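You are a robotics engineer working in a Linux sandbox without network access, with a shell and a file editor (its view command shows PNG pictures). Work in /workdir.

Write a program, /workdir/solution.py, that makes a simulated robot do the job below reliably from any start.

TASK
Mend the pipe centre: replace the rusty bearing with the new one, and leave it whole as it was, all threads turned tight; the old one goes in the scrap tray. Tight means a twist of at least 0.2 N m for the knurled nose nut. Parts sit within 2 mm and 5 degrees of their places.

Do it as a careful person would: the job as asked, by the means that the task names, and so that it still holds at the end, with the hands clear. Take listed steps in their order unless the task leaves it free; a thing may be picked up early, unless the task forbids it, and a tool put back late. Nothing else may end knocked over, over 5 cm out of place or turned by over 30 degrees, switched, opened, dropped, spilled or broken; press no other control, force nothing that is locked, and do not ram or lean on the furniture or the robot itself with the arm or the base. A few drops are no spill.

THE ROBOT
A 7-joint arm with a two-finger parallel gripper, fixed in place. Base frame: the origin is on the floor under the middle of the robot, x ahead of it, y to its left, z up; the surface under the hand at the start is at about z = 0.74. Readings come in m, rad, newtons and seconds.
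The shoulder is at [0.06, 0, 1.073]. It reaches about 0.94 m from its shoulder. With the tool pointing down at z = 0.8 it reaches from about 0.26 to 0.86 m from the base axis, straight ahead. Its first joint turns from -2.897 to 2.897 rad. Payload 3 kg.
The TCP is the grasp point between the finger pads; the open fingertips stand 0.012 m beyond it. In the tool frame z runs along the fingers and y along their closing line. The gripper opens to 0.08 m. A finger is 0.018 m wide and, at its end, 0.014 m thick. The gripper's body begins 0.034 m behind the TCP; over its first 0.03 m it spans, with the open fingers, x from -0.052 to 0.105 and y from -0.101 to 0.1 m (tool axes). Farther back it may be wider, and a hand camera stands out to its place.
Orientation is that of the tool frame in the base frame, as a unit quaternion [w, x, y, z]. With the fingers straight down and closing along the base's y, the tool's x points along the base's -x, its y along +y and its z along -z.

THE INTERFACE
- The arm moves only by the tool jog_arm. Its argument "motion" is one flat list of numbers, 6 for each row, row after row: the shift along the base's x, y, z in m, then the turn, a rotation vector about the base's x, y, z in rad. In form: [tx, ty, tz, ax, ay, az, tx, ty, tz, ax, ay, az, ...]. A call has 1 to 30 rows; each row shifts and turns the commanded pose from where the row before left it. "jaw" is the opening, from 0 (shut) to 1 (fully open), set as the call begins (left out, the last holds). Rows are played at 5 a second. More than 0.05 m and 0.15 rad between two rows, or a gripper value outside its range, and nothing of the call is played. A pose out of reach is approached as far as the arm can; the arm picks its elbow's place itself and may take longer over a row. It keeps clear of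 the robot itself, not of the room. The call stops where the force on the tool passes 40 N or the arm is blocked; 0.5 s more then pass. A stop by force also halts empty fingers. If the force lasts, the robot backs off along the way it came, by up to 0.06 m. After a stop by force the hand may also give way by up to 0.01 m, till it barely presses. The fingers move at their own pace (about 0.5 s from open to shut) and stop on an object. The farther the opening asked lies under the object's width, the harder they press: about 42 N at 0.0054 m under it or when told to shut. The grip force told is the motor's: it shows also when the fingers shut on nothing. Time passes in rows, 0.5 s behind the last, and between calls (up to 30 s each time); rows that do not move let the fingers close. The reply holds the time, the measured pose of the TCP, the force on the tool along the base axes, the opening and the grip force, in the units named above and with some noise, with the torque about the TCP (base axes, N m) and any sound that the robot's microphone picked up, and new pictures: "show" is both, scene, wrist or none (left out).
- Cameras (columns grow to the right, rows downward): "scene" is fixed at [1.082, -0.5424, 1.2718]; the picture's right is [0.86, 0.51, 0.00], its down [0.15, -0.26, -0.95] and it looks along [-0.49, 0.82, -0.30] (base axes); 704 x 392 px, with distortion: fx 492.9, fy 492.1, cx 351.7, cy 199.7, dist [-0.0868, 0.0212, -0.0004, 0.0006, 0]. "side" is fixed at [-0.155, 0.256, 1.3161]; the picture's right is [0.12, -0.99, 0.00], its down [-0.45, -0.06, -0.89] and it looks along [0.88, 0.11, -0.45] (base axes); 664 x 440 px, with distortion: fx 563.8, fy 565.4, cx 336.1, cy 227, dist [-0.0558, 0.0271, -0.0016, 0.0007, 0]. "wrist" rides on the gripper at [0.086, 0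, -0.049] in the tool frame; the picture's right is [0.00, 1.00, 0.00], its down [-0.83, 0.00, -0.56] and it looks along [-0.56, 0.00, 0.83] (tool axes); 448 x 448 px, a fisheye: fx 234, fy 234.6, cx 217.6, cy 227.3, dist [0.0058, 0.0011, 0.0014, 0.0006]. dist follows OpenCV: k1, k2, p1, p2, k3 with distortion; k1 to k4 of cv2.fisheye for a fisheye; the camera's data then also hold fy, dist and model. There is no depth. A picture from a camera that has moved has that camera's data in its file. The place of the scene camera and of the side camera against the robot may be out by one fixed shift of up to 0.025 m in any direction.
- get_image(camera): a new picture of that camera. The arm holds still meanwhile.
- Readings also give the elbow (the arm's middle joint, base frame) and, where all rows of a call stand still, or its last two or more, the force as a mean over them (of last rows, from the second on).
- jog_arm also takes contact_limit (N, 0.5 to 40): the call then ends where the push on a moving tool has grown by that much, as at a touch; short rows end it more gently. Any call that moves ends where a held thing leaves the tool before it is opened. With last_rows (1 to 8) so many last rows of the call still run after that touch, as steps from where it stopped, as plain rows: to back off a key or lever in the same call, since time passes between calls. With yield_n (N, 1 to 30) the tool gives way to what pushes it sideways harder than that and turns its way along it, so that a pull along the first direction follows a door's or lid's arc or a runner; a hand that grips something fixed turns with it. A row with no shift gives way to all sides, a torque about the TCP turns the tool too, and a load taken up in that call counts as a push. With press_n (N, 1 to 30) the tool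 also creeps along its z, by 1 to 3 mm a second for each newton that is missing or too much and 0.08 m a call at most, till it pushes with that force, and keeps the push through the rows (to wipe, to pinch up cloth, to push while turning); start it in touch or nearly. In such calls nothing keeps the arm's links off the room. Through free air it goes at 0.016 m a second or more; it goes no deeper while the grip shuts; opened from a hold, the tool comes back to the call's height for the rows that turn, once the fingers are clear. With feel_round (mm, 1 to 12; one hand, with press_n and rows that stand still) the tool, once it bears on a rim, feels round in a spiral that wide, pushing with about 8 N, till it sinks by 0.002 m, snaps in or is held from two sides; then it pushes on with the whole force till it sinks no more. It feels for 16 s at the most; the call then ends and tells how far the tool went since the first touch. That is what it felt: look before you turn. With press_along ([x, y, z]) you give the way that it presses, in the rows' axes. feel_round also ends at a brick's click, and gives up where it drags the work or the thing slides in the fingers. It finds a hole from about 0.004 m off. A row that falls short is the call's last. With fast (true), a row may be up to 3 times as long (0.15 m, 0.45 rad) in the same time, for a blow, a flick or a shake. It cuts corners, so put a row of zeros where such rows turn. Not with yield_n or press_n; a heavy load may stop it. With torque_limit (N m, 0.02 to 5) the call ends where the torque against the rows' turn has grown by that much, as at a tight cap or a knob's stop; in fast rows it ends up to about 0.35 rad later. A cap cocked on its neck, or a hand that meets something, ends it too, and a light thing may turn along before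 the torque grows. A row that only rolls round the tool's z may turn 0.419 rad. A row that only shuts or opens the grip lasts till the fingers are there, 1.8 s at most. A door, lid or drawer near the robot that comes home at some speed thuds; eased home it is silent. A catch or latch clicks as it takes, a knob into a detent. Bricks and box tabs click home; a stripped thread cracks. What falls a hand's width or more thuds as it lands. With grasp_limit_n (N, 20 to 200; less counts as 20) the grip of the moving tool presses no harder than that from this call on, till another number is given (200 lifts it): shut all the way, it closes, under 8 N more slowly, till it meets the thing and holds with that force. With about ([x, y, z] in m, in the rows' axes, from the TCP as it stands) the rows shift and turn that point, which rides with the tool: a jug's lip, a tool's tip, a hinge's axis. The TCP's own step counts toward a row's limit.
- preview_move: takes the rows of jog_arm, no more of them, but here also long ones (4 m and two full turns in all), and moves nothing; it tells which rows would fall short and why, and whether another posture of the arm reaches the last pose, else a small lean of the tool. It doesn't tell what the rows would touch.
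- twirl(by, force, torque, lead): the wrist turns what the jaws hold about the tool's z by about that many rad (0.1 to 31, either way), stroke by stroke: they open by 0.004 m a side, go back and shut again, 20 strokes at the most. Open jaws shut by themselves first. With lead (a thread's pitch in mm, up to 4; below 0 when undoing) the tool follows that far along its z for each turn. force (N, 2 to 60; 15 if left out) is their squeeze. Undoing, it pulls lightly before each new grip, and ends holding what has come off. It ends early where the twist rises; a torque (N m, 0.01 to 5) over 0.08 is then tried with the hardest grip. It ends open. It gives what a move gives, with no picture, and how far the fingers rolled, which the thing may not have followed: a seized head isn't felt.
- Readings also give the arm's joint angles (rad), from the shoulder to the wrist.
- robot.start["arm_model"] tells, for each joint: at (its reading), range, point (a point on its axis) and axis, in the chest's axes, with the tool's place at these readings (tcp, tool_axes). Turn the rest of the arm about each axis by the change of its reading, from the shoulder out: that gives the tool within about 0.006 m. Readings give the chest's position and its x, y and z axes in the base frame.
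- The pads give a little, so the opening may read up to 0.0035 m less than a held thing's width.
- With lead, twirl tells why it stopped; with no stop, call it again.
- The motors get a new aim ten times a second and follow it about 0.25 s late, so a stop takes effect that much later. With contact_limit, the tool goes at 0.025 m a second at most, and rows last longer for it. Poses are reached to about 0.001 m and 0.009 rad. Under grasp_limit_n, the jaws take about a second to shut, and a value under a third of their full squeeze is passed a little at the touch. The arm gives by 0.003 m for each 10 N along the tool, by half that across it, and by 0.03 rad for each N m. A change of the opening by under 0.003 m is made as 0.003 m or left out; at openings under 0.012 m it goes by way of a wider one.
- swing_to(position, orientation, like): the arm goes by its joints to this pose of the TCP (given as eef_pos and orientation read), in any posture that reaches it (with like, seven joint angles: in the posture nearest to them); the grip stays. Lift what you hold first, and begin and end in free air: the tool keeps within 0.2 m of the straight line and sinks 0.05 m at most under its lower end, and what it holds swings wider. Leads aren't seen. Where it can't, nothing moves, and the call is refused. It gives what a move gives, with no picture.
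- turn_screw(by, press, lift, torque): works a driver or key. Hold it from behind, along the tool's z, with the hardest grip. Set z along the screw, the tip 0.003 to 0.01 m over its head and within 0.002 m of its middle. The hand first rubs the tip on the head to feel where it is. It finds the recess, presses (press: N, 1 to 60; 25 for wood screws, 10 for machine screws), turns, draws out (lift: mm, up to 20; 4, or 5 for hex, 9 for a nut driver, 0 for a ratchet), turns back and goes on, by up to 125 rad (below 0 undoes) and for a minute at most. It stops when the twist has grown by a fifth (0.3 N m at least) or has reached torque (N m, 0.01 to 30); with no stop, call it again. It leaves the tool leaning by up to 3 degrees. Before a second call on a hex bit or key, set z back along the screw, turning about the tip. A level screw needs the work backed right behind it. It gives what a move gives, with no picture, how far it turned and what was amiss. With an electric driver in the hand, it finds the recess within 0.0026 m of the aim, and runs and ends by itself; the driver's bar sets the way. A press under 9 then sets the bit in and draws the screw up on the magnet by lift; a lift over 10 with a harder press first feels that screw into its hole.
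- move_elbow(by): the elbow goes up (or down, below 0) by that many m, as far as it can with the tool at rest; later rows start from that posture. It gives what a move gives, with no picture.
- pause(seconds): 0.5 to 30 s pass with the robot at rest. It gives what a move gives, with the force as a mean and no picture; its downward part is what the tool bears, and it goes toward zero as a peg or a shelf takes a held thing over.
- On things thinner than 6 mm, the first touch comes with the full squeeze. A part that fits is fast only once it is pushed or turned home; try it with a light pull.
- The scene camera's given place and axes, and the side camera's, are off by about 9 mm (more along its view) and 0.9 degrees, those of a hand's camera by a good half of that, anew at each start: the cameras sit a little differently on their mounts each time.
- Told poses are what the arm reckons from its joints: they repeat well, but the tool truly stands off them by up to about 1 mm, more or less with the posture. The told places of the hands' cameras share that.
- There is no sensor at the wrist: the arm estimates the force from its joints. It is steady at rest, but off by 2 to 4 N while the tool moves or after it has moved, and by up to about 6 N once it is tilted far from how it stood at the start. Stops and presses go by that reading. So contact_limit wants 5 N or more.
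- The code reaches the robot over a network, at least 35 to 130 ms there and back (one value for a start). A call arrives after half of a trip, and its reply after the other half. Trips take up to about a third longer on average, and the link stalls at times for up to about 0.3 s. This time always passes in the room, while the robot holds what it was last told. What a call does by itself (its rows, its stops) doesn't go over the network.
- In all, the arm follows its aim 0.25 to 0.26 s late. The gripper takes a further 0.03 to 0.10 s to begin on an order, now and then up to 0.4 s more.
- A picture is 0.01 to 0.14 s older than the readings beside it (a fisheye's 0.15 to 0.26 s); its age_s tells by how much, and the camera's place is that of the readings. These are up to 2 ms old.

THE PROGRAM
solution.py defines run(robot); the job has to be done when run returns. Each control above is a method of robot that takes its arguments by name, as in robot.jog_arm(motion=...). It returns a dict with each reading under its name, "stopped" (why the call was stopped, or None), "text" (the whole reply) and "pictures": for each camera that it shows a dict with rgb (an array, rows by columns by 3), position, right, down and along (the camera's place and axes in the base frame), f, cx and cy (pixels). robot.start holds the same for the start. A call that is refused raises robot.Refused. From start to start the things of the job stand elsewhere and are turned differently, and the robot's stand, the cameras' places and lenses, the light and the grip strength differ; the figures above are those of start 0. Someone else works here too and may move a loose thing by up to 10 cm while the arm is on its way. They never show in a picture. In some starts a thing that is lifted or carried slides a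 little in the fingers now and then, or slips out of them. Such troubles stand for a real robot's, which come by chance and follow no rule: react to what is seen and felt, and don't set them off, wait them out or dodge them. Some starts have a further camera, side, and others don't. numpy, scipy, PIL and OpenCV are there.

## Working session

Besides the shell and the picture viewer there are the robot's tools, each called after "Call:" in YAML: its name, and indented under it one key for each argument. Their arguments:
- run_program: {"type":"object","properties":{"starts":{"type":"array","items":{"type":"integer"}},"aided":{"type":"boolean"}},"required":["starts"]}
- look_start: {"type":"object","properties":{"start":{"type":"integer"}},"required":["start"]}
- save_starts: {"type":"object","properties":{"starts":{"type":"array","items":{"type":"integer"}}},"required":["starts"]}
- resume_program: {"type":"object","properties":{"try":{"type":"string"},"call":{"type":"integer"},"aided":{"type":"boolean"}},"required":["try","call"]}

Start 0 reads:
clock: 0.0
eef_pos: [0.4583, 0.038, 1.0331]
orientation: [-0.001, 0.0, 1.0, 0.0]
ft_force: [-0.1, -0.5, 0.2]
wrist_torque: [0.04, 0.04, 0.04]
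width: 0.0801
finger_force: 0.0
joint angles: [0.084, -0.403, 0.01, 2.594, 0.005, 0.953, 0.091]
elbow: [0.012, -0.0032, 1.3961]
chest position: [0.0001, -0.0001, 1.0728]
chest axes: [[1.0, 0.0, 0.0], [0.0, 1.0, 0.0], [0.0, 0.0, 1.0]]
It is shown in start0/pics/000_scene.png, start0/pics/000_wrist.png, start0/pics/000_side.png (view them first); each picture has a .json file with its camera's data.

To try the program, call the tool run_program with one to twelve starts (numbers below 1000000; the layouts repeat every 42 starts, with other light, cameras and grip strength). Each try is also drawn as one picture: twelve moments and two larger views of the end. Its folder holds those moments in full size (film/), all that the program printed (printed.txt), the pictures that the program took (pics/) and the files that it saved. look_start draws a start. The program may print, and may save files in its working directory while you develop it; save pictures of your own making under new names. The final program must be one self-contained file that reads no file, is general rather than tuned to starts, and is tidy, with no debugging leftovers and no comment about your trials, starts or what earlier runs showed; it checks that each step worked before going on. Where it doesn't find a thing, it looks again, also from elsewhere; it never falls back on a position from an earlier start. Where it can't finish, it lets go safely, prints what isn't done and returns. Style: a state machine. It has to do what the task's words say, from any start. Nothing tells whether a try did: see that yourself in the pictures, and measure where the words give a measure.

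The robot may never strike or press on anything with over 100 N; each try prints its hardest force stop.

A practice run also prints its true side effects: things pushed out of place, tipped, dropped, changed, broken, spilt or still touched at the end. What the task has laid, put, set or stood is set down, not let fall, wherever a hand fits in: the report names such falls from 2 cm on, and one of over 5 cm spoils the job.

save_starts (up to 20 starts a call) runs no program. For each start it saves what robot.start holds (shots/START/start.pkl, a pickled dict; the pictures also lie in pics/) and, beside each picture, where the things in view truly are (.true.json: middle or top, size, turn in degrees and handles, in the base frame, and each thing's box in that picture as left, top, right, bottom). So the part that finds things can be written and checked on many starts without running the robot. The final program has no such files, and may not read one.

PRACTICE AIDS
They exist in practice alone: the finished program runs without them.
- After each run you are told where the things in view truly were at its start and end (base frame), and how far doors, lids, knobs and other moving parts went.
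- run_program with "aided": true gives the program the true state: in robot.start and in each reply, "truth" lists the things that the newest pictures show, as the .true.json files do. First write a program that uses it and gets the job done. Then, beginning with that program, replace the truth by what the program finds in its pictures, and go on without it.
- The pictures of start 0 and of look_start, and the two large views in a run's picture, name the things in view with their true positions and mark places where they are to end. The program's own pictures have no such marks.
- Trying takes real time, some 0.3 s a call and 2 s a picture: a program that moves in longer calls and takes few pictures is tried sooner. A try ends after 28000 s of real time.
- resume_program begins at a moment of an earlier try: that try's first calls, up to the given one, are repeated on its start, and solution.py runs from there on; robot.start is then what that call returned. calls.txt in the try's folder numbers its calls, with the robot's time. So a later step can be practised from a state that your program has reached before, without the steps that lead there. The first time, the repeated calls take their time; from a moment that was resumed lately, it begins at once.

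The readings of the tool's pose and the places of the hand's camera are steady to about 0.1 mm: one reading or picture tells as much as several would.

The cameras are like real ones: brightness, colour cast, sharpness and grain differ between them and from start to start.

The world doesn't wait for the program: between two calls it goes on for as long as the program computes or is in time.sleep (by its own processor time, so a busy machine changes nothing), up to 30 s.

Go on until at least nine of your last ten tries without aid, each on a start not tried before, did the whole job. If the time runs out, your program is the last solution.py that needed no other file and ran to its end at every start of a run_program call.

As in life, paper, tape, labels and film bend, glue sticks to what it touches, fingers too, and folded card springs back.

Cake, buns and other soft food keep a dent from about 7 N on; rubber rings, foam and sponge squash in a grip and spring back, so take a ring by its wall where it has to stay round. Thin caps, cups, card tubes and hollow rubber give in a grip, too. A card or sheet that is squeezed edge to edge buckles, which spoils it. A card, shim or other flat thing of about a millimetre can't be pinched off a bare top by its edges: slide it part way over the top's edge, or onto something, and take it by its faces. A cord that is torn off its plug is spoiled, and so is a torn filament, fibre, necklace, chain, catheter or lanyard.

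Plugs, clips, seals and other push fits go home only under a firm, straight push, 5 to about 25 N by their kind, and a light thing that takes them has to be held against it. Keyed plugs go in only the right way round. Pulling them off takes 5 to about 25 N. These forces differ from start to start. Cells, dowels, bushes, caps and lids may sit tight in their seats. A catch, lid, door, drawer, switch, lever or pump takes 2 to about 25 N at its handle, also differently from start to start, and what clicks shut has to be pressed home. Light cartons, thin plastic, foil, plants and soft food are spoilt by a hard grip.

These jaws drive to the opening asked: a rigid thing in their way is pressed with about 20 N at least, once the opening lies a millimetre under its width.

```bash
cd /workdir && ls -laR . | head -50 && cat start0/pics/*.json && nproc && free -g && python3 -c "import cv2, scipy, numpy; print(cv2.__version__, scipy.__version__, numpy.__version__)"; pip list 2>/dev/null
```

```text
.:
total 16
drwxr-xr-x  4 agent agent 4096 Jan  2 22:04 .
drwxr-xr-x 22 root  root  4096 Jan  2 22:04 ..
drwxr-xr-x  2 agent agent 4096 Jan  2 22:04 pics
drwxr-xr-x  3 agent agent 4096 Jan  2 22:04 start0

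./pics:
total 8
drwxr-xr-x 2 agent agent 4096 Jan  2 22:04 .
drwxr-xr-x 4 agent agent 4096 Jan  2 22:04 ..

./start0:
total 12
drwxr-xr-x 3 agent agent 4096 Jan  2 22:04 .
drwxr-xr-x 4 agent agent 4096 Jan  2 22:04 ..
drwxr-xr-x 2 agent agent 4096 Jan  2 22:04 pics

./start0/pics:
total 1064
drwxr-xr-x 2 agent agent   4096 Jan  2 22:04 .
drwxr-xr-x 3 agent agent   4096 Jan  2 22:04 ..
-rw-r--r-- 1 agent agent    275 Jan  1  1970 000_scene.json
-rw-r--r-- 1 agent agent 379784 Jan  1  1970 000_scene.png
-rw-r--r-- 1 agent agent    275 Jan  1  1970 000_side.json
-rw-r--r-- 1 agent agent 404680 Jan  1  1970 000_side.png
-rw-r--r-- 1 agent agent    269 Jan  1  1970 000_wrist.json
-rw-r--r-- 1 agent agent 282397 Jan  1  1970 000_wrist.png
{"position": [1.082, -0.5424, 1.2718], "right": [0.861, 0.5087, 0.0], "down": [0.1523, -0.2579, -0.9541], "along": [-0.4853, 0.8214, -0.2995], "f": 492.9, "cx": 351.7, "cy": 199.7, "fy": 492.1, "dist": [-0.0868, 0.0212, -0.0004, 0.0006, 0], "model": "radial", "age_s": 0.067}{"position": [-0.155, 0.256, 1.3161], "right": [0.123, -0.9924, 0.0], "down": [-0.4512, -0.0559, -0.8907], "along": [0.8839, 0.1095, -0.4547], "f": 563.8, "cx": 336.1, "cy": 227.0, "fy": 565.4, "dist": [-0.0558, 0.0271, -0.0016, 0.0007, 0], "model": "radial", "age_s": 0.097}{"position": [0.3724, 0.0377, 1.0821], "right": [0.0007, 1.0, 0.0018], "down": [0.8266, -0.0016, 0.5629], "along": [0.5629, 0.001, -0.8266], "f": 234.0, "cx": 217.6, "cy": 227.3, "fy": 234.6, "dist": [0.0058, 0.0011, 0.0014, 0.0006], "model": "fisheye", "age_s": 0.206}2
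               total        used        free      shared  buff/cache   available
Mem:               3           0           3           0           0           3
Swap:              0           0           0
4.12.0 1.16.1 2.3.5
```

View /workdir/start0/pics/000_scene.png

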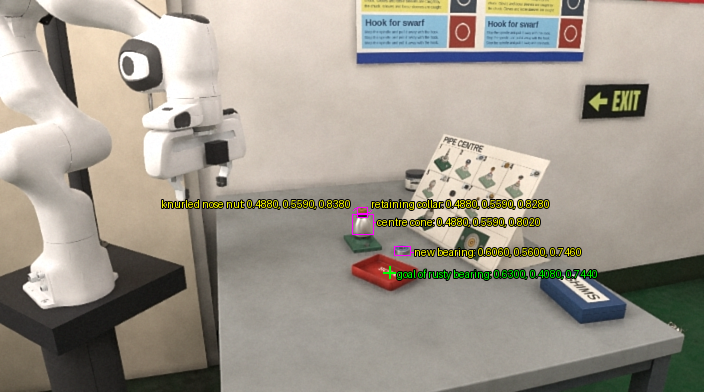

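View /workdir/start0/pics/000_wrist.png

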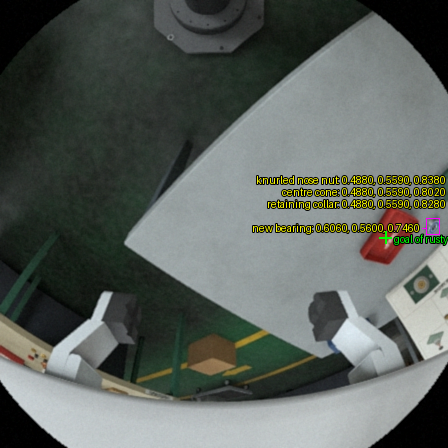

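View /workdir/start0/pics/000_side.png

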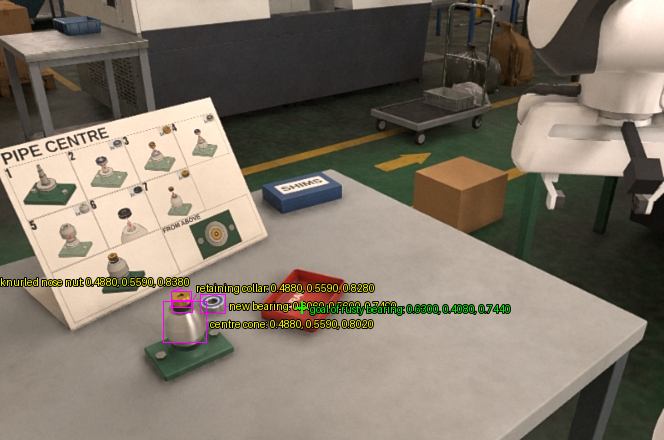

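Call:
save_starts:
  starts: [0,1,2,3,4,5,6,7,8,9,10,11,12,13,14,15,16,17,18,19]

```text
shots/0: start.pkl, pics/000_scene.true.json, pics/000_wrist.true.json, pics/000_side.true.json
shots/1: start.pkl, pics/000_scene.true.json, pics/000_wrist.true.json, pics/000_side.true.json
shots/2: start.pkl, pics/000_scene.true.json, pics/000_wrist.true.json, pics/000_side.true.json
shots/3: start.pkl, pics/000_scene.true.json, pics/000_wrist.true.json, pics/000_side.true.json
shots/4: start.pkl, pics/000_scene.true.json, pics/000_wrist.true.json, pics/000_side.true.json
shots/5: start.pkl, pics/000_scene.true.json, pics/000_wrist.true.json, pics/000_side.true.json
shots/6: start.pkl, pics/000_scene.true.json, pics/000_wrist.true.json, pics/000_side.true.json
shots/7: start.pkl, pics/000_scene.true.json, pics/000_wrist.true.json, pics/000_side.true.json
shots/8: start.pkl, pics/000_scene.true.json, pics/000_wrist.true.json, pics/000_side.true.json
shots/9: start.pkl, pics/000_scene.true.json, pics/000_wrist.true.json, pics/000_side.true.json
shots/10: start.pkl, pics/000_scene.true.json, pics/000_wrist.true.json, pics/000_side.true.json
shots/11: start.pkl, pics/000_scene.true.json, pics/000_wrist.true.json, pics/000_side.true.json
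shots/12: start.pkl, pics/000_scene.true.json, pics/000_wrist.true.json, pics/000_side.true.json
shots/13: start.pkl, pics/000_scene.true.json, pics/000_wrist.true.json, pics/000_side.true.json
shots/14: start.pkl, pics/000_scene.true.json, pics/000_wrist.true.json, pics/000_side.true.json
shots/15: start.pkl, pics/000_scene.true.json, pics/000_wrist.true.json, pics/000_side.true.json
shots/16: start.pkl, pics/000_scene.true.json, pics/000_wrist.true.json, pics/000_side.true.json
shots/17: start.pkl, pics/000_scene.true.json, pics/000_wrist.true.json, pics/000_side.true.json
shots/18: start.pkl, pics/000_scene.true.json, pics/000_wrist.true.json, pics/000_side.true.json
shots/19: start.pkl, pics/000_scene.true.json, pics/000_wrist.true.json, pics/000_side.true.json
```

Call:
look_start:
  start: 1

```text
clock: 0.0
eef_pos: [0.3633, 0.4261, 1.0525]
orientation: [0.0, 0.0, 1.0, -0.001]
ft_force: [0.0, -0.1, 0.0]
wrist_torque: [0.02, 0.0, 0.0]
width: 0.08
finger_force: 0.2
joint angles: [0.949, -0.052, 0.003, 2.182, 0.0, 1.014, 0.953]
elbow: [0.098, 0.054, 1.3931]
chest position: [-0.0, 0.0001, 1.073]
chest axes: [[1.0, 0.0, 0.0], [0.0, 1.0, 0.0], [0.0, 0.0, 1.0]]
pictures: runs/002_start1/pics/000_scene.png, runs/002_start1/pics/000_wrist.png, runs/002_start1/pics/000_side.png
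```

```bash
cd /workdir && for f in shots/0/pics/*.true.json; do echo $f; cat $f; echo; done; python3 -c "
import pickle
d=pickle.load(open('shots/0/start.pkl','rb'))
for k,v in d.items():
    if k=='pictures':
        for c,p in v.items(): print(c,{a:(b if a!='rgb' else b.shape) for a,b in p.items()})
    else: print(k,v)
"; ls shots/0/pics
```

```text
shots/0/pics/000_scene.true.json
{"time_s": 0.0, "things": [{"name": "new bearing", "centre": [0.606, 0.56, 0.746], "size": [0.04, 0.04, 0.012], "yaw": -14.0, "tilt": 0, "foot_top_z": [0.74, 0.752], "box": [394, 246, 410, 255]}, {"name": "centre cone", "centre": [0.488, 0.559, 0.802], "size": [0.058, 0.058, 0.041], "yaw": -45.0, "tilt": 0, "foot_top_z": [0.782, 0.823], "box": [352, 214, 373, 234]}, {"name": "retaining collar", "centre": [0.488, 0.559, 0.828], "size": [0.028, 0.028, 0.008], "yaw": -45.0, "tilt": 0, "foot_top_z": [0.824, 0.832], "box": [357, 213, 367, 217]}, {"name": "knurled nose nut", "centre": [0.488, 0.559, 0.838], "size": [0.026, 0.026, 0.012], "yaw": -45.0, "tilt": 0, "foot_top_z": [0.832, 0.844], "box": [357, 207, 367, 214]}, {"name": "centre scrap", "top": [0.63, 0.408, 0.744], "size": [0.124, 0.094], "yaw": -16.0}]}
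shots/0/pics/000_side.true.json
{"time_s": 0.0, "things": [{"name": "new bearing", "centre": [0.606, 0.56, 0.746], "size": [0.04, 0.04, 0.012], "yaw": -14.0, "tilt": 0, "foot_top_z": [0.74, 0.752], "box": [200, 294, 225, 313]}, {"name": "centre cone", "centre": [0.488, 0.559, 0.802], "size": [0.058, 0.058, 0.041], "yaw": -45.0, "tilt": 0, "foot_top_z": [0.782, 0.823], "box": [163, 301, 206, 342]}, {"name": "retaining collar", "centre": [0.488, 0.559, 0.828], "size": [0.028, 0.028, 0.008], "yaw": -45.0, "tilt": 0, "foot_top_z": [0.824, 0.832], "box": [172, 300, 192, 312]}, {"name": "knurled nose nut", "centre": [0.488, 0.559, 0.838], "size": [0.026, 0.026, 0.012], "yaw": -45.0, "tilt": 0, "foot_top_z": [0.832, 0.844], "box": [171, 291, 191, 307]}, {"name": "centre scrap", "top": [0.63, 0.408, 0.744], "size": [0.124, 0.094], "yaw": -16.0}]}
shots/0/pics/000_wrist.true.json
{"time_s": 0.0, "things": [{"name": "new bearing", "centre": [0.606, 0.56, 0.746], "size": [0.04, 0.04, 0.012], "yaw": -14.0, "tilt": 0, "foot_top_z": [0.74, 0.752], "box": [426, 218, 439, 234]}, {"name": "centre cone", "centre": [0.488, 0.559, 0.802], "size": [0.058, 0.058, 0.041], "yaw": -45.0, "tilt": 0, "foot_top_z": [0.782, 0.823], "box": [451, 174, 479, 209]}, {"name": "retaining collar", "centre": [0.488, 0.559, 0.828], "size": [0.028, 0.028, 0.008], "yaw": -45.0, "tilt": 0, "foot_top_z": [0.824, 0.832], "box": [469, 193, 480, 208]}, {"name": "knurled nose nut", "centre": [0.488, 0.559, 0.838], "size": [0.026, 0.026, 0.012], "yaw": -45.0, "tilt": 0, "foot_top_z": [0.832, 0.844], "box": [472, 195, 484, 211]}, {"name": "centre scrap", "top": [0.63, 0.408, 0.744], "size": [0.124, 0.094], "yaw": -16.0}]}
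stopped None
text clock: 0.0
eef_pos: [0.4583, 0.038, 1.0331]
orientation: [-0.001, 0.0, 1.0, 0.0]
ft_force: [-0.1, -0.5, 0.2]
wrist_torque: [0.04, 0.04, 0.04]
width: 0.0801
finger_force: 0.0
joint angles: [0.084, -0.403, 0.01, 2.594, 0.005, 0.953, 0.091]
elbow: [0.012, -0.0032, 1.3961]
chest position: [0.0001, -0.0001, 1.0728]
chest axes: [[1.0, 0.0, 0.0], [0.0, 1.0, 0.0], [0.0, 0.0, 1.0]]
clock 0.0
eef_pos [0.4583, 0.038, 1.0331]
orientation [-0.001, 0.0, 1.0, 0.0]
ft_force [-0.1, -0.5, 0.2]
wrist_torque [0.04, 0.04, 0.04]
width 0.0801
finger_force 0.0
joint angles [0.084, -0.403, 0.01, 2.594, 0.005, 0.953, 0.091]
elbow [0.012, -0.0032, 1.3961]
chest position [0.0001, -0.0001, 1.0728]
chest axes [[1.0, 0.0, 0.0], [0.0, 1.0, 0.0], [0.0, 0.0, 1.0]]
scene {'position': array([ 1.082 , -0.5424,  1.2718]), 'right': array([0.861 , 0.5087, 0.    ]), 'down': array([ 0.1523, -0.2579, -0.9541]), 'along': array([-0.4853,  0.8214, -0.2995]), 'f': 492.9, 'cx': 351.7, 'cy': 199.7, 'fy': 492.1, 'dist': array([-0.0868,  0.0212, -0.0004,  0.0006,  0.    ]), 'model': 'radial', 'age_s': 0.067, 'rgb': (392, 704, 3)}
wrist {'position': array([0.3724, 0.0377, 1.0821]), 'right': array([7.0e-04, 1.0e+00, 1.8e-03]), 'down': array([ 0.8266, -0.0016,  0.5629]), 'along': array([ 0.5629,  0.001 , -0.8266]), 'f': 234.0, 'cx': 217.6, 'cy': 227.3, 'fy': 234.6, 'dist': array([0.0058, 0.0011, 0.0014, 0.0006]), 'model': 'fisheye', 'age_s': 0.206, 'rgb': (448, 448, 3)}
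side {'position': array([-0.155 ,  0.256 ,  1.3161]), 'right': array([ 0.123 , -0.9924,  0.    ]), 'down': array([-0.4512, -0.0559, -0.8907]), 'along': array([ 0.8839,  0.1095, -0.4547]), 'f': 563.8, 'cx': 336.1, 'cy': 227.0, 'fy': 565.4, 'dist': array([-0.0558,  0.0271, -0.0016,  0.0007,  0.    ]), 'model': 'radial', 'age_s': 0.097, 'rgb': (440, 664, 3)}
arm_model {'at': [0.0843, -0.40404, 0.0103, 2.59408, 0.00541, 0.9526, 0.09111], 'range': [[-2.86234, 2.86234], [-1.72788, 1.72788], [-2.86234, 2.86234], [0.10472, 3.03687], [-2.86234, 2.86234], [-0.57596, 3.12414], [-3.64774, 2.07694]], 'point': [[0.06, 0.0, 0.0], [0.06, 0.0, 0.0], [-0.0638, -0.0105, 0.2906], [0.0117, -0.0032, 0.323], [0.3708, 0.0299, 0.1673], [0.3708, 0.0299, 0.1673], [0.4583, 0.0379, 0.0602]], 'axis': [[0.0, 0.0, 1.0], [-0.0842, 0.9965, 0.0], [-0.3917, -0.0331, 0.9195], [-0.0936, 0.9956, -0.0041], [0.8109, 0.0739, -0.5805], [-0.0906, 0.9959, 0.0003], [-0.0011, 0.0002, -1.0]], 'slides': [False, False, False, False, False, False, False], 'tcp': [0.4582, 0.0379, -0.0398], 'tool_axes': [[-1.0, 0.0004, 0.0011], [0.0004, 1.0, 0.0002], [-0.0011, 0.0002, -1.0]]}
000_scene.json
000_scene.png
000_scene.true.json
000_side.json
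000_side.png
000_side.true.json
000_wrist.json
000_wrist.png
000_wrist.true.json
```

View /workdir/runs/002_start1/pics/000_scene.png

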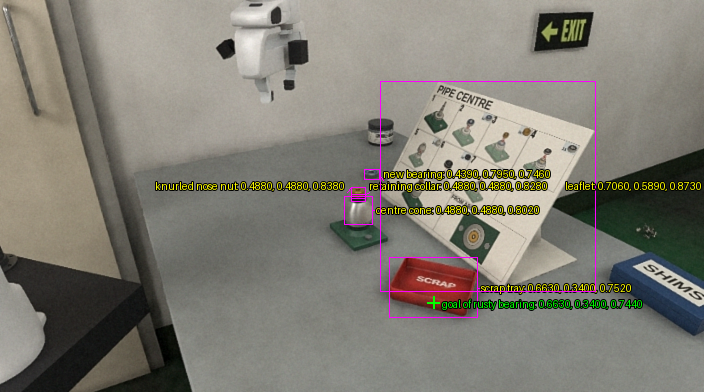

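Call:
save_starts:
  starts: [20,21,22,23,24,25,26,27,28,29,30,31,32,33,34,35,36,37,38,39]

```text
shots/20: start.pkl, pics/000_scene.true.json, pics/000_wrist.true.json, pics/000_side.true.json
shots/21: start.pkl, pics/000_scene.true.json, pics/000_wrist.true.json, pics/000_side.true.json
shots/22: start.pkl, pics/000_scene.true.json, pics/000_wrist.true.json, pics/000_side.true.json
shots/23: start.pkl, pics/000_scene.true.json, pics/000_wrist.true.json, pics/000_side.true.json
shots/24: start.pkl, pics/000_scene.true.json, pics/000_wrist.true.json, pics/000_side.true.json
shots/25: start.pkl, pics/000_scene.true.json, pics/000_wrist.true.json, pics/000_side.true.json
shots/26: start.pkl, pics/000_scene.true.json, pics/000_wrist.true.json, pics/000_side.true.json
shots/27: start.pkl, pics/000_scene.true.json, pics/000_wrist.true.json, pics/000_side.true.json
shots/28: start.pkl, pics/000_scene.true.json, pics/000_wrist.true.json, pics/000_side.true.json
shots/29: start.pkl, pics/000_scene.true.json, pics/000_wrist.true.json, pics/000_side.true.json
shots/30: start.pkl, pics/000_scene.true.json, pics/000_wrist.true.json, pics/000_side.true.json
shots/31: start.pkl, pics/000_scene.true.json, pics/000_wrist.true.json, pics/000_side.true.json
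shots/32: start.pkl, pics/000_scene.true.json, pics/000_wrist.true.json, pics/000_side.true.json
shots/33: start.pkl, pics/000_scene.true.json, pics/000_wrist.true.json, pics/000_side.true.json
shots/34: start.pkl, pics/000_scene.true.json, pics/000_wrist.true.json, pics/000_side.true.json
shots/35: start.pkl, pics/000_scene.true.json, pics/000_wrist.true.json, pics/000_side.true.json
shots/36: start.pkl, pics/000_scene.true.json, pics/000_wrist.true.json, pics/000_side.true.json
shots/37: start.pkl, pics/000_scene.true.json, pics/000_wrist.true.json, pics/000_side.true.json
shots/38: start.pkl, pics/000_scene.true.json, pics/000_wrist.true.json, pics/000_side.true.json
shots/39: start.pkl, pics/000_scene.true.json, pics/000_wrist.true.json, pics/000_side.true.json
```

```bash
cd /workdir && cat > /tmp/ls.py <<'E'
import json,glob,pickle,os
for s in range(42):
    if not os.path.exists(f'shots/{s}'): continue
    T={}
    for f in glob.glob(f'shots/{s}/pics/*.true.json'):
        for t in json.load(open(f))['things']: T[t['name']]=t
    d=pickle.load(open(f'shots/{s}/start.pkl','rb'))
    print(s,list(d['pictures']),d['eef_pos'],d['chest position'])
    for n,t in T.items(): print('    ',n,t.get('centre',t.get('top')),t['size'],t['yaw'],t.get('foot_top_z'))
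E
python3 /tmp/ls.py
```

```text
0 ['scene', 'wrist', 'side'] [0.4583, 0.038, 1.0331] [0.0001, -0.0001, 1.0728]
     new bearing [0.606, 0.56, 0.746] [0.04, 0.04, 0.012] -14.0 [0.74, 0.752]
     centre cone [0.488, 0.559, 0.802] [0.058, 0.058, 0.041] -45.0 [0.782, 0.823]
     retaining collar [0.488, 0.559, 0.828] [0.028, 0.028, 0.008] -45.0 [0.824, 0.832]
     knurled nose nut [0.488, 0.559, 0.838] [0.026, 0.026, 0.012] -45.0 [0.832, 0.844]
     centre scrap [0.63, 0.408, 0.744] [0.124, 0.094] -16.0 None
1 ['scene', 'wrist', 'side'] [0.3633, 0.4261, 1.0525] [-0.0, 0.0001, 1.073]
     new bearing [0.439, 0.795, 0.746] [0.04, 0.04, 0.012] -98.0 [0.74, 0.752]
     centre cone [0.488, 0.488, 0.802] [0.058, 0.058, 0.041] -45.0 [0.782, 0.823]
     retaining collar [0.488, 0.488, 0.828] [0.028, 0.028, 0.008] -45.0 [0.824, 0.832]
     knurled nose nut [0.488, 0.488, 0.838] [0.026, 0.026, 0.012] -45.0 [0.832, 0.844]
     centre scrap [0.663, 0.34, 0.744] [0.124, 0.094] -6.0 None
     scrap tray [0.663, 0.34, 0.752] [0.13, 0.1, 0.025] -6.0 [0.74, 0.765]
     leaflet [0.706, 0.589, 0.873] [0.42, 0.193, 0.265] -47.0 [0.74, 1.005]
2 ['scene', 'wrist', 'side'] [0.0919, 0.4, 1.11] [0.0, 0.0, 1.0729]
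     new bearing [0.445, 0.619, 0.746] [0.04, 0.04, 0.012] -157.0 [0.74, 0.752]
     centre cone [0.488, 0.488, 0.802] [0.058, 0.058, 0.041] -45.0 [0.782, 0.823]
     retaining collar [0.488, 0.488, 0.828] [0.028, 0.028, 0.008] -45.0 [0.824, 0.832]
     knurled nose nut [0.488, 0.488, 0.838] [0.026, 0.026, 0.012] -45.0 [0.832, 0.844]
     centre scrap [0.581, 0.252, 0.744] [0.124, 0.094] -34.0 None
3 ['scene', 'wrist', 'side'] [0.2459, 0.3413, 1.0387] [-0.0, 0.0002, 1.0729]
     new bearing [0.25, 0.591, 0.746] [0.04, 0.04, 0.012] -29.0 [0.74, 0.752]
     centre cone [0.453, 0.523, 0.802] [0.058, 0.058, 0.041] -45.0 [0.782, 0.823]
     retaining collar [0.453, 0.523, 0.828] [0.028, 0.028, 0.008] -45.0 [0.824, 0.832]
     knurled nose nut [0.453, 0.523, 0.838] [0.026, 0.026, 0.012] -45.0 [0.832, 0.844]
     centre scrap [0.721, 0.364, 0.744] [0.124, 0.094] -14.0 None
4 ['scene', 'wrist', 'side'] [0.3173, 0.4611, 1.0682] [0.0, -0.0002, 1.073]
     new bearing [0.515, 0.669, 0.746] [0.04, 0.04, 0.012] -138.0 [0.74, 0.752]
     centre cone [0.594, 0.523, 0.802] [0.058, 0.058, 0.041] -45.0 [0.782, 0.823]
     retaining collar [0.594, 0.523, 0.828] [0.028, 0.028, 0.008] -45.0 [0.824, 0.832]
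     knurled nose nut [0.594, 0.523, 0.838] [0.026, 0.026, 0.012] -45.0 [0.832, 0.844]
     centre scrap [0.797, 0.308, 0.744] [0.124, 0.094] -29.0 None
5 ['scene', 'wrist', 'side'] [0.3946, 0.2912, 1.096] [-0.0001, 0.0001, 1.073]
     new bearing [0.297, 0.714, 0.746] [0.04, 0.04, 0.012] 176.0 [0.74, 0.752]
     centre cone [0.417, 0.559, 0.802] [0.058, 0.058, 0.041] -45.0 [0.782, 0.823]
     retaining collar [0.417, 0.559, 0.828] [0.028, 0.028, 0.008] -45.0 [0.824, 0.832]
     knurled nose nut [0.417, 0.559, 0.838] [0.026, 0.026, 0.012] -45.0 [0.832, 0.844]
     centre scrap [0.554, 0.27, 0.744] [0.124, 0.094] -16.0 None
     scrap tray [0.554, 0.27, 0.752] [0.13, 0.1, 0.025] -16.0 [0.74, 0.765]
6 ['scene', 'wrist', 'side'] [0.3113, 0.3022, 1.1259] [0.0, -0.0, 1.0729]
     new bearing [0.382, 0.445, 0.746] [0.04, 0.04, 0.012] -127.0 [0.74, 0.752]
     centre cone [0.382, 0.594, 0.802] [0.058, 0.058, 0.041] -45.0 [0.782, 0.823]
     retaining collar [0.382, 0.594, 0.828] [0.028, 0.028, 0.008] -45.0 [0.824, 0.832]
     knurled nose nut [0.382, 0.594, 0.838] [0.026, 0.026, 0.012] -45.0 [0.832, 0.844]
     centre scrap [0.517, 0.401, 0.744] [0.124, 0.094] -34.0 None
     scrap tray [0.517, 0.401, 0.752] [0.13, 0.1, 0.025] -34.0 [0.74, 0.765]
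7 ['scene', 'wrist', 'side'] [-0.0201, 0.509, 1.0723] [-0.0001, 0.0, 1.0729]
     new bearing [0.533, 0.395, 0.746] [0.04, 0.04, 0.012] 76.0 [0.74, 0.752]
     centre cone [0.573, 0.502, 0.802] [0.058, 0.058, 0.041] 135.0 [0.782, 0.823]
     retaining collar [0.573, 0.502, 0.828] [0.028, 0.028, 0.008] 135.0 [0.824, 0.832]
     knurled nose nut [0.573, 0.502, 0.838] [0.026, 0.026, 0.012] 135.0 [0.832, 0.844]
     centre scrap [0.288, 0.718, 0.744] [0.124, 0.094] 143.0 None
     shim case [0.007, 0.573, 0.757] [0.16, 0.1, 0.035] 129.0 [0.74, 0.775]
8 ['scene', 'wrist', 'side'] [0.3451, 0.3695, 1.0632] [0.0001, -0.0002, 1.0729]
     new bearing [0.384, 0.702, 0.746] [0.04, 0.04, 0.012] 140.0 [0.74, 0.752]
     centre cone [0.488, 0.629, 0.802] [0.058, 0.058, 0.041] -45.0 [0.782, 0.823]
     retaining collar [0.488, 0.629, 0.828] [0.028, 0.028, 0.008] -45.0 [0.824, 0.832]
     knurled nose nut [0.488, 0.629, 0.838] [0.026, 0.026, 0.012] -45.0 [0.832, 0.844]
     centre scrap [0.79, 0.407, 0.744] [0.124, 0.094] -8.0 None
9 ['scene', 'wrist', 'side'] [0.3313, -0.2732, 1.1301] [0.0001, -0.0002, 1.0731]
     new bearing [0.59, 0.302, 0.746] [0.04, 0.04, 0.012] -47.0 [0.74, 0.752]
     centre cone [0.64, 0.0, 0.802] [0.058, 0.058, 0.041] -90.0 [0.782, 0.823]
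     retaining collar [0.64, 0.0, 0.828] [0.028, 0.028, 0.008] -90.0 [0.824, 0.832]
     knurled nose nut [0.64, 0.0, 0.838] [0.026, 0.026, 0.012] -90.0 [0.832, 0.844]
     centre scrap [0.544, -0.286, 0.744] [0.124, 0.094] -69.0 None
     scrap tray [0.544, -0.286, 0.752] [0.13, 0.1, 0.025] -69.0 [0.74, 0.765]
10 ['scene', 'wrist', 'side'] [0.1093, 0.4874, 1.0265] [0.0001, -0.0001, 1.073]
     new bearing [0.638, 0.398, 0.746] [0.04, 0.04, 0.012] 111.0 [0.74, 0.752]
     centre cone [0.573, 0.502, 0.802] [0.058, 0.058, 0.041] 135.0 [0.782, 0.823]
     retaining collar [0.573, 0.502, 0.828] [0.028, 0.028, 0.008] 135.0 [0.824, 0.832]
     knurled nose nut [0.573, 0.502, 0.838] [0.026, 0.026, 0.012] 135.0 [0.832, 0.844]
     centre scrap [0.276, 0.618, 0.744] [0.124, 0.094] 151.0 None
     shim case [0.007, 0.573, 0.757] [0.16, 0.1, 0.035] 129.0 [0.74, 0.775]
     scrap tray [0.276, 0.618, 0.752] [0.13, 0.1, 0.025] 151.0 [0.74, 0.765]
11 ['scene', 'wrist', 'side'] [0.1578, 0.4715, 1.0888] [0.0, 0.0002, 1.073]
     new bearing [0.271, 0.707, 0.746] [0.04, 0.04, 0.012] -74.0 [0.74, 0.752]
     centre cone [0.382, 0.594, 0.802] [0.058, 0.058, 0.041] -45.0 [0.782, 0.823]
     retaining collar [0.382, 0.594, 0.828] [0.028, 0.028, 0.008] -45.0 [0.824, 0.832]
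     knurled nose nut [0.382, 0.594, 0.838] [0.026, 0.026, 0.012] -45.0 [0.832, 0.844]
     centre scrap [0.655, 0.453, 0.744] [0.124, 0.094] -84.0 None
12 ['scene', 'wrist', 'side'] [-0.0191, 0.4193, 1.0269] [-0.0, -0.0001, 1.0729]
     new bearing [0.237, 0.82, 0.746] [0.04, 0.04, 0.012] 52.0 [0.74, 0.752]
     centre cone [0.417, 0.559, 0.802] [0.058, 0.058, 0.041] -45.0 [0.782, 0.823]
     retaining collar [0.417, 0.559, 0.828] [0.028, 0.028, 0.008] -45.0 [0.824, 0.832]
     knurled nose nut [0.417, 0.559, 0.838] [0.026, 0.026, 0.012] -45.0 [0.832, 0.844]
     centre scrap [0.554, 0.355, 0.744] [0.124, 0.094] -10.0 None
13 ['scene', 'wrist', 'side'] [0.2594, 0.4615, 1.0856] [-0.0, -0.0002, 1.0732]
     new bearing [0.376, 0.596, 0.746] [0.04, 0.04, 0.012] 18.0 [0.74, 0.752]
     centre cone [0.488, 0.488, 0.802] [0.058, 0.058, 0.041] -45.0 [0.782, 0.823]
     retaining collar [0.488, 0.488, 0.828] [0.028, 0.028, 0.008] -45.0 [0.824, 0.832]
     knurled nose nut [0.488, 0.488, 0.838] [0.026, 0.026, 0.012] -45.0 [0.832, 0.844]
     centre scrap [0.796, 0.359, 0.744] [0.124, 0.094] -74.0 None
14 ['scene', 'wrist', 'side'] [0.4658, 0.2835, 1.0992] [-0.0, -0.0002, 1.0729]
     new bearing [0.399, 0.577, 0.746] [0.04, 0.04, 0.012] -27.0 [0.74, 0.752]
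     centre cone [0.523, 0.594, 0.802] [0.058, 0.058, 0.041] -45.0 [0.782, 0.823]
     retaining collar [0.523, 0.594, 0.828] [0.028, 0.028, 0.008] -45.0 [0.824, 0.832]
     knurled nose nut [0.523, 0.594, 0.838] [0.026, 0.026, 0.012] -45.0 [0.832, 0.844]
     centre scrap [0.609, 0.364, 0.744] [0.124, 0.094] -23.0 None
     scrap tray [0.609, 0.364, 0.752] [0.13, 0.1, 0.025] -23.0 [0.74, 0.765]
15 ['scene', 'wrist', 'side'] [0.1874, 0.4923, 1.0845] [-0.0, 0.0001, 1.073]
     new bearing [0.498, 0.395, 0.746] [0.04, 0.04, 0.012] 135.0 [0.74, 0.752]
     centre cone [0.559, 0.488, 0.802] [0.058, 0.058, 0.041] -45.0 [0.782, 0.823]
     retaining collar [0.559, 0.488, 0.828] [0.028, 0.028, 0.008] -45.0 [0.824, 0.832]
     knurled nose nut [0.559, 0.488, 0.838] [0.026, 0.026, 0.012] -45.0 [0.832, 0.844]
     centre scrap [0.747, 0.309, 0.744] [0.124, 0.094] -22.0 None
16 ['scene', 'wrist', 'side'] [0.4607, 0.2841, 1.0532] [0.0, -0.0, 1.073]
     new bearing [0.425, 0.675, 0.746] [0.04, 0.04, 0.012] -120.0 [0.74, 0.752]
     centre cone [0.559, 0.488, 0.802] [0.058, 0.058, 0.041] -45.0 [0.782, 0.823]
     retaining collar [0.559, 0.488, 0.828] [0.028, 0.028, 0.008] -45.0 [0.824, 0.832]
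     knurled nose nut [0.559, 0.488, 0.838] [0.026, 0.026, 0.012] -45.0 [0.832, 0.844]
     centre scrap [0.85, 0.311, 0.744] [0.124, 0.094] -7.0 None
17 ['scene', 'wrist', 'side'] [0.2314, 0.4722, 1.0267] [-0.0001, -0.0, 1.073]
     new bearing [0.215, 0.723, 0.746] [0.04, 0.04, 0.012] -54.0 [0.74, 0.752]
     centre cone [0.453, 0.594, 0.802] [0.058, 0.058, 0.041] -45.0 [0.782, 0.823]
     retaining collar [0.453, 0.594, 0.828] [0.028, 0.028, 0.008] -45.0 [0.824, 0.832]
     knurled nose nut [0.453, 0.594, 0.838] [0.026, 0.026, 0.012] -45.0 [0.832, 0.844]
     centre scrap [0.728, 0.349, 0.744] [0.124, 0.094] -55.0 None
18 ['scene', 'wrist', 'side'] [0.3943, 0.208, 1.0549] [-0.0, -0.0002, 1.0728]
     new bearing [0.372, 0.672, 0.746] [0.04, 0.04, 0.012] 55.0 [0.74, 0.752]
     centre cone [0.488, 0.559, 0.802] [0.058, 0.058, 0.041] -45.0 [0.782, 0.823]
     retaining collar [0.488, 0.559, 0.828] [0.028, 0.028, 0.008] -45.0 [0.824, 0.832]
     knurled nose nut [0.488, 0.559, 0.838] [0.026, 0.026, 0.012] -45.0 [0.832, 0.844]
     centre scrap [0.729, 0.497, 0.744] [0.124, 0.094] -51.0 None
19 ['scene', 'wrist', 'side'] [0.5009, -0.0076, 1.0878] [-0.0002, 0.0001, 1.0731]
     new bearing [0.718, 0.21, 0.746] [0.04, 0.04, 0.012] 135.0 [0.74, 0.752]
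     centre cone [0.64, 0.1, 0.802] [0.058, 0.058, 0.041] -90.0 [0.782, 0.823]
     retaining collar [0.64, 0.1, 0.828] [0.028, 0.028, 0.008] -90.0 [0.824, 0.832]
     knurled nose nut [0.64, 0.1, 0.838] [0.026, 0.026, 0.012] -90.0 [0.832, 0.844]
     centre scrap [0.517, -0.174, 0.744] [0.124, 0.094] -124.0 None
     scrap tray [0.517, -0.174, 0.752] [0.13, 0.1, 0.025] -124.0 [0.74, 0.765]
20 ['scene', 'wrist', 'side'] [0.079, 0.3684, 1.0509] [-0.0001, 0.0, 1.0731]
     new bearing [0.364, 0.685, 0.746] [0.04, 0.04, 0.012] -8.0 [0.74, 0.752]
     centre cone [0.488, 0.559, 0.802] [0.058, 0.058, 0.041] -45.0 [0.782, 0.823]
     retaining collar [0.488, 0.559, 0.828] [0.028, 0.028, 0.008] -45.0 [0.824, 0.832]
     knurled nose nut [0.488, 0.559, 0.838] [0.026, 0.026, 0.012] -45.0 [0.832, 0.844]
     centre scrap [0.712, 0.257, 0.744] [0.124, 0.094] -10.0 None
21 ['scene', 'wrist', 'side'] [0.2095, 0.4243, 1.1115] [-0.0001, -0.0, 1.0729]
     new bearing [0.348, 0.601, 0.746] [0.04, 0.04, 0.012] -83.0 [0.74, 0.752]
     centre cone [0.453, 0.523, 0.802] [0.058, 0.058, 0.041] -45.0 [0.782, 0.823]
     retaining collar [0.453, 0.523, 0.828] [0.028, 0.028, 0.008] -45.0 [0.824, 0.832]
     knurled nose nut [0.453, 0.523, 0.838] [0.026, 0.026, 0.012] -45.0 [0.832, 0.844]
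     centre scrap [0.584, 0.306, 0.744] [0.124, 0.094] -28.0 None
22 ['scene', 'wrist', 'side'] [0.4124, -0.2554, 1.0213] [-0.0001, 0.0001, 1.073]
     new bearing [0.684, 0.192, 0.746] [0.04, 0.04, 0.012] -49.0 [0.74, 0.752]
     centre cone [0.64, 0.05, 0.802] [0.058, 0.058, 0.041] -90.0 [0.782, 0.823]
     retaining collar [0.64, 0.05, 0.828] [0.028, 0.028, 0.008] -90.0 [0.824, 0.832]
     knurled nose nut [0.64, 0.05, 0.838] [0.026, 0.026, 0.012] -90.0 [0.832, 0.844]
     centre scrap [0.726, -0.26, 0.744] [0.124, 0.094] -78.0 None
     scrap tray [0.726, -0.26, 0.752] [0.13, 0.1, 0.025] -78.0 [0.74, 0.765]
23 ['scene', 'wrist', 'side'] [0.2783, 0.3936, 1.0555] [-0.0, 0.0002, 1.0728]
     new bearing [0.372, 0.503, 0.746] [0.04, 0.04, 0.012] 103.0 [0.74, 0.752]
     centre cone [0.523, 0.452, 0.802] [0.058, 0.058, 0.041] -45.0 [0.782, 0.823]
     retaining collar [0.523, 0.452, 0.828] [0.028, 0.028, 0.008] -45.0 [0.824, 0.832]
     knurled nose nut [0.523, 0.452, 0.838] [0.026, 0.026, 0.012] -45.0 [0.832, 0.844]
     centre scrap [0.665, 0.244, 0.744] [0.124, 0.094] -55.0 None
24 ['scene', 'wrist', 'side'] [0.0131, 0.5475, 1.0682] [-0.0001, -0.0002, 1.073]
     new bearing [0.193, 0.518, 0.746] [0.04, 0.04, 0.012] 165.0 [0.74, 0.752]
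     centre cone [0.453, 0.523, 0.802] [0.058, 0.058, 0.041] -45.0 [0.782, 0.823]
     retaining collar [0.453, 0.523, 0.828] [0.028, 0.028, 0.008] -45.0 [0.824, 0.832]
     knurled nose nut [0.453, 0.523, 0.838] [0.026, 0.026, 0.012] -45.0 [0.832, 0.844]
     centre scrap [0.704, 0.363, 0.744] [0.124, 0.094] -38.0 None
25 ['scene', 'wrist', 'side'] [0.3474, 0.396, 1.0713] [0.0001, 0.0001, 1.073]
     new bearing [0.472, 0.7, 0.746] [0.04, 0.04, 0.012] 55.0 [0.74, 0.752]
     centre cone [0.523, 0.594, 0.802] [0.058, 0.058, 0.041] -45.0 [0.782, 0.823]
     retaining collar [0.523, 0.594, 0.828] [0.028, 0.028, 0.008] -45.0 [0.824, 0.832]
     knurled nose nut [0.523, 0.594, 0.838] [0.026, 0.026, 0.012] -45.0 [0.832, 0.844]
     centre scrap [0.646, 0.354, 0.744] [0.124, 0.094] -30.0 None
     scrap tray [0.646, 0.354, 0.752] [0.13, 0.1, 0.025] -30.0 [0.74, 0.765]
26 ['scene', 'wrist', 'side'] [0.1571, 0.4876, 1.0939] [0.0001, 0.0001, 1.073]
     new bearing [0.364, 0.66, 0.746] [0.04, 0.04, 0.012] -169.0 [0.74, 0.752]
     centre cone [0.629, 0.559, 0.802] [0.058, 0.058, 0.041] -45.0 [0.782, 0.823]
     retaining collar [0.629, 0.559, 0.828] [0.028, 0.028, 0.008] -45.0 [0.824, 0.832]
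     knurled nose nut [0.629, 0.559, 0.838] [0.026, 0.026, 0.012] -45.0 [0.832, 0.844]
     centre scrap [0.763, 0.3, 0.744] [0.124, 0.094] -61.0 None
27 ['scene', 'wrist', 'side'] [0.3947, 0.1123, 1.0701] [-0.0, 0.0001, 1.0732]
     new bearing [0.471, 0.657, 0.746] [0.04, 0.04, 0.012] -120.0 [0.74, 0.752]
     centre cone [0.559, 0.558, 0.802] [0.058, 0.058, 0.041] -45.0 [0.782, 0.823]
     retaining collar [0.559, 0.558, 0.828] [0.028, 0.028, 0.008] -45.0 [0.824, 0.832]
     knurled nose nut [0.559, 0.558, 0.838] [0.026, 0.026, 0.012] -45.0 [0.832, 0.844]
     centre scrap [0.684, 0.316, 0.744] [0.124, 0.094] -30.0 None
28 ['scene', 'wrist', 'side'] [0.3475, 0.377, 1.1002] [-0.0001, -0.0002, 1.073]
     new bearing [0.368, 0.713, 0.746] [0.04, 0.04, 0.012] -30.0 [0.74, 0.752]
     centre cone [0.417, 0.629, 0.802] [0.058, 0.058, 0.041] -45.0 [0.782, 0.823]
     retaining collar [0.417, 0.629, 0.828] [0.028, 0.028, 0.008] -45.0 [0.824, 0.832]
     knurled nose nut [0.417, 0.629, 0.838] [0.026, 0.026, 0.012] -45.0 [0.832, 0.844]
     centre scrap [0.475, 0.402, 0.744] [0.124, 0.094] -48.0 None
     scrap tray [0.475, 0.402, 0.752] [0.13, 0.1, 0.025] -48.0 [0.74, 0.765]
29 ['scene', 'wrist', 'side'] [0.0119, 0.3797, 1.1245] [0.0001, -0.0, 1.073]
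     new bearing [0.375, 0.589, 0.746] [0.04, 0.04, 0.012] 173.0 [0.74, 0.752]
     centre cone [0.523, 0.523, 0.802] [0.058, 0.058, 0.041] -45.0 [0.782, 0.823]
     retaining collar [0.523, 0.523, 0.828] [0.028, 0.028, 0.008] -45.0 [0.824, 0.832]
     knurled nose nut [0.523, 0.523, 0.838] [0.026, 0.026, 0.012] -45.0 [0.832, 0.844]
     centre scrap [0.587, 0.306, 0.744] [0.124, 0.094] -29.0 None
30 ['scene', 'wrist', 'side'] [0.4708, 0.0908, 1.0706] [0.0, -0.0001, 1.0733]
     new bearing [0.521, 0.451, 0.746] [0.04, 0.04, 0.012] -151.0 [0.74, 0.752]
     centre cone [0.64, 0.45, 0.802] [0.058, 0.058, 0.041] -90.0 [0.782, 0.823]
     retaining collar [0.64, 0.45, 0.828] [0.028, 0.028, 0.008] -90.0 [0.824, 0.832]
     knurled nose nut [0.64, 0.45, 0.838] [0.026, 0.026, 0.012] -90.0 [0.832, 0.844]
     centre scrap [0.768, 0.186, 0.744] [0.124, 0.094] -115.0 None
31 ['scene', 'wrist', 'side'] [0.161, 0.4663, 1.1063] [0.0, -0.0002, 1.073]
     new bearing [0.498, 0.612, 0.746] [0.04, 0.04, 0.012] -174.0 [0.74, 0.752]
     centre cone [0.453, 0.523, 0.802] [0.058, 0.058, 0.041] -45.0 [0.782, 0.823]
     retaining collar [0.453, 0.523, 0.828] [0.028, 0.028, 0.008] -45.0 [0.824, 0.832]
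     knurled nose nut [0.453, 0.523, 0.838] [0.026, 0.026, 0.012] -45.0 [0.832, 0.844]
     centre scrap [0.699, 0.473, 0.744] [0.124, 0.094] -50.0 None
32 ['scene', 'wrist', 'side'] [0.4344, 0.2584, 1.0354] [-0.0, 0.0, 1.0731]
     new bearing [0.242, 0.556, 0.746] [0.04, 0.04, 0.012] 53.0 [0.74, 0.752]
     centre cone [0.488, 0.488, 0.802] [0.058, 0.058, 0.041] -45.0 [0.782, 0.823]
     retaining collar [0.488, 0.488, 0.828] [0.028, 0.028, 0.008] -45.0 [0.824, 0.832]
     knurled nose nut [0.488, 0.488, 0.838] [0.026, 0.026, 0.012] -45.0 [0.832, 0.844]
     centre scrap [0.657, 0.338, 0.744] [0.124, 0.094] -75.0 None
     scrap tray [0.657, 0.338, 0.752] [0.13, 0.1, 0.025] -75.0 [0.74, 0.765]
33 ['scene', 'wrist', 'side'] [0.1632, 0.4767, 1.0564] [0.0001, 0.0, 1.0731]
     new bearing [0.558, 0.337, 0.746] [0.04, 0.04, 0.012] 80.0 [0.74, 0.752]
     centre cone [0.573, 0.502, 0.802] [0.058, 0.058, 0.041] 135.0 [0.782, 0.823]
     retaining collar [0.573, 0.502, 0.828] [0.028, 0.028, 0.008] 135.0 [0.824, 0.832]
     knurled nose nut [0.573, 0.502, 0.838] [0.026, 0.026, 0.012] 135.0 [0.832, 0.844]
     centre scrap [0.383, 0.643, 0.744] [0.124, 0.094] 145.0 None
     shim case [0.007, 0.573, 0.757] [0.16, 0.1, 0.035] 129.0 [0.74, 0.775]
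     leaflet [0.36, 0.27, 0.873] [0.42, 0.193, 0.265] 138.0 [0.74, 1.005]
     scrap tray [0.383, 0.643, 0.752] [0.13, 0.1, 0.025] 145.0 [0.74, 0.765]
34 ['scene', 'wrist', 'side'] [0.0992, 0.5468, 1.0521] [-0.0, -0.0, 1.0728]
     new bearing [0.357, 0.631, 0.746] [0.04, 0.04, 0.012] 136.0 [0.74, 0.752]
     centre cone [0.488, 0.559, 0.802] [0.058, 0.058, 0.041] -45.0 [0.782, 0.823]
     retaining collar [0.488, 0.559, 0.828] [0.028, 0.028, 0.008] -45.0 [0.824, 0.832]
     knurled nose nut [0.488, 0.559, 0.838] [0.026, 0.026, 0.012] -45.0 [0.832, 0.844]
     centre scrap [0.684, 0.39, 0.744] [0.124, 0.094] -9.0 None
35 ['scene', 'wrist', 'side'] [0.344, 0.4421, 1.0586] [0.0002, -0.0001, 1.073]
     new bearing [0.42, 0.578, 0.746] [0.04, 0.04, 0.012] 144.0 [0.74, 0.752]
     centre cone [0.523, 0.453, 0.802] [0.058, 0.058, 0.041] -45.0 [0.782, 0.823]
     retaining collar [0.523, 0.453, 0.828] [0.028, 0.028, 0.008] -45.0 [0.824, 0.832]
     knurled nose nut [0.523, 0.453, 0.838] [0.026, 0.026, 0.012] -45.0 [0.832, 0.844]
     centre scrap [0.651, 0.288, 0.744] [0.124, 0.094] -32.0 None
36 ['scene', 'wrist', 'side'] [0.4514, -0.0519, 1.0673] [0.0001, -0.0, 1.0729]
     new bearing [0.666, 0.561, 0.746] [0.04, 0.04, 0.012] -54.0 [0.74, 0.752]
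     centre cone [0.594, 0.523, 0.802] [0.058, 0.058, 0.041] -45.0 [0.782, 0.823]
     retaining collar [0.594, 0.523, 0.828] [0.028, 0.028, 0.008] -45.0 [0.824, 0.832]
     knurled nose nut [0.594, 0.523, 0.838] [0.026, 0.026, 0.012] -45.0 [0.832, 0.844]
     centre scrap [0.735, 0.303, 0.744] [0.124, 0.094] -30.0 None
37 ['scene', 'wrist', 'side'] [0.3744, 0.329, 1.0518] [-0.0001, -0.0, 1.0729]
     new bearing [0.616, 0.23, 0.746] [0.04, 0.04, 0.012] 88.0 [0.74, 0.752]
     centre cone [0.64, 0.1, 0.802] [0.058, 0.058, 0.041] -90.0 [0.782, 0.823]
     retaining collar [0.64, 0.1, 0.828] [0.028, 0.028, 0.008] -90.0 [0.824, 0.832]
     knurled nose nut [0.64, 0.1, 0.838] [0.026, 0.026, 0.012] -90.0 [0.832, 0.844]
     centre scrap [0.651, -0.19, 0.744] [0.124, 0.094] -119.0 None
38 ['scene', 'wrist', 'side'] [0.4212, 0.2407, 1.0456] [0.0001, -0.0001, 1.0731]
     new bearing [0.432, 0.366, 0.746] [0.04, 0.04, 0.012] -135.0 [0.74, 0.752]
     centre cone [0.453, 0.523, 0.802] [0.058, 0.058, 0.041] -45.0 [0.782, 0.823]
     retaining collar [0.453, 0.523, 0.828] [0.028, 0.028, 0.008] -45.0 [0.824, 0.832]
     knurled nose nut [0.453, 0.523, 0.838] [0.026, 0.026, 0.012] -45.0 [0.832, 0.844]
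     centre scrap [0.705, 0.443, 0.744] [0.124, 0.094] -11.0 None
39 ['scene', 'wrist', 'side'] [-0.0188, 0.4848, 1.1104] [-0.0, 0.0002, 1.073]
     new bearing [0.263, 0.684, 0.746] [0.04, 0.04, 0.012] -134.0 [0.74, 0.752]
     centre cone [0.488, 0.559, 0.802] [0.058, 0.058, 0.041] -45.0 [0.782, 0.823]
     retaining collar [0.488, 0.559, 0.828] [0.028, 0.028, 0.008] -45.0 [0.824, 0.832]
     knurled nose nut [0.488, 0.559, 0.838] [0.026, 0.026, 0.012] -45.0 [0.832, 0.844]
     centre scrap [0.653, 0.261, 0.744] [0.124, 0.094] -46.0 None
```

```bash
cd /workdir && cat > /tmp/mont.py <<'E'
import sys,cv2,numpy as np
def mont(files,cols,out,scale=1.0,labels=None):
    ims=[cv2.imread(f) for f in files]
    ims=[cv2.resize(i,None,fx=scale,fy=scale,interpolation=cv2.INTER_AREA if scale<1 else cv2.INTER_CUBIC) for i in ims]
    h=max(i.shape[0] for i in ims); w=max(i.shape[1] for i in ims)
    rows=(len(ims)+cols-1)//cols
    M=np.zeros((rows*h,cols*w,3),np.uint8)
    for k,i in enumerate(ims):
        r,c=divmod(k,cols)
        M[r*h:r*h+i.shape[0],c*w:c*w+i.shape[1]]=i
        cv2.putText(M,labels[k] if labels else files[k][-30:],(c*w+3,r*h+14),0,0.5,(0,255,255),1)
    cv2.imwrite(out,M)
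if __name__=='__main__':
    mont(sys.argv[4:],int(sys.argv[2]),sys.argv[1],float(sys.argv[3]))
E
cp /tmp/mont.py mont.py
python3 mont.py pics/m1.png 3 0.9 $(for s in 1 4 7 9 10 16 19 22 26 30 33 37; do echo shots/$s/pics/000_scene.png; done)
python3 mont.py pics/m2.png 3 0.9 $(for s in 1 4 7 9 10 16 19 22 26 30 33 37; do echo shots/$s/pics/000_side.png; done)
python3 mont.py pics/m3.png 4 1 $(for s in 1 4 7 9 10 16 19 22 26 30 33 37; do echo shots/$s/pics/000_wrist.png; done)
```

```text
(no output)
```

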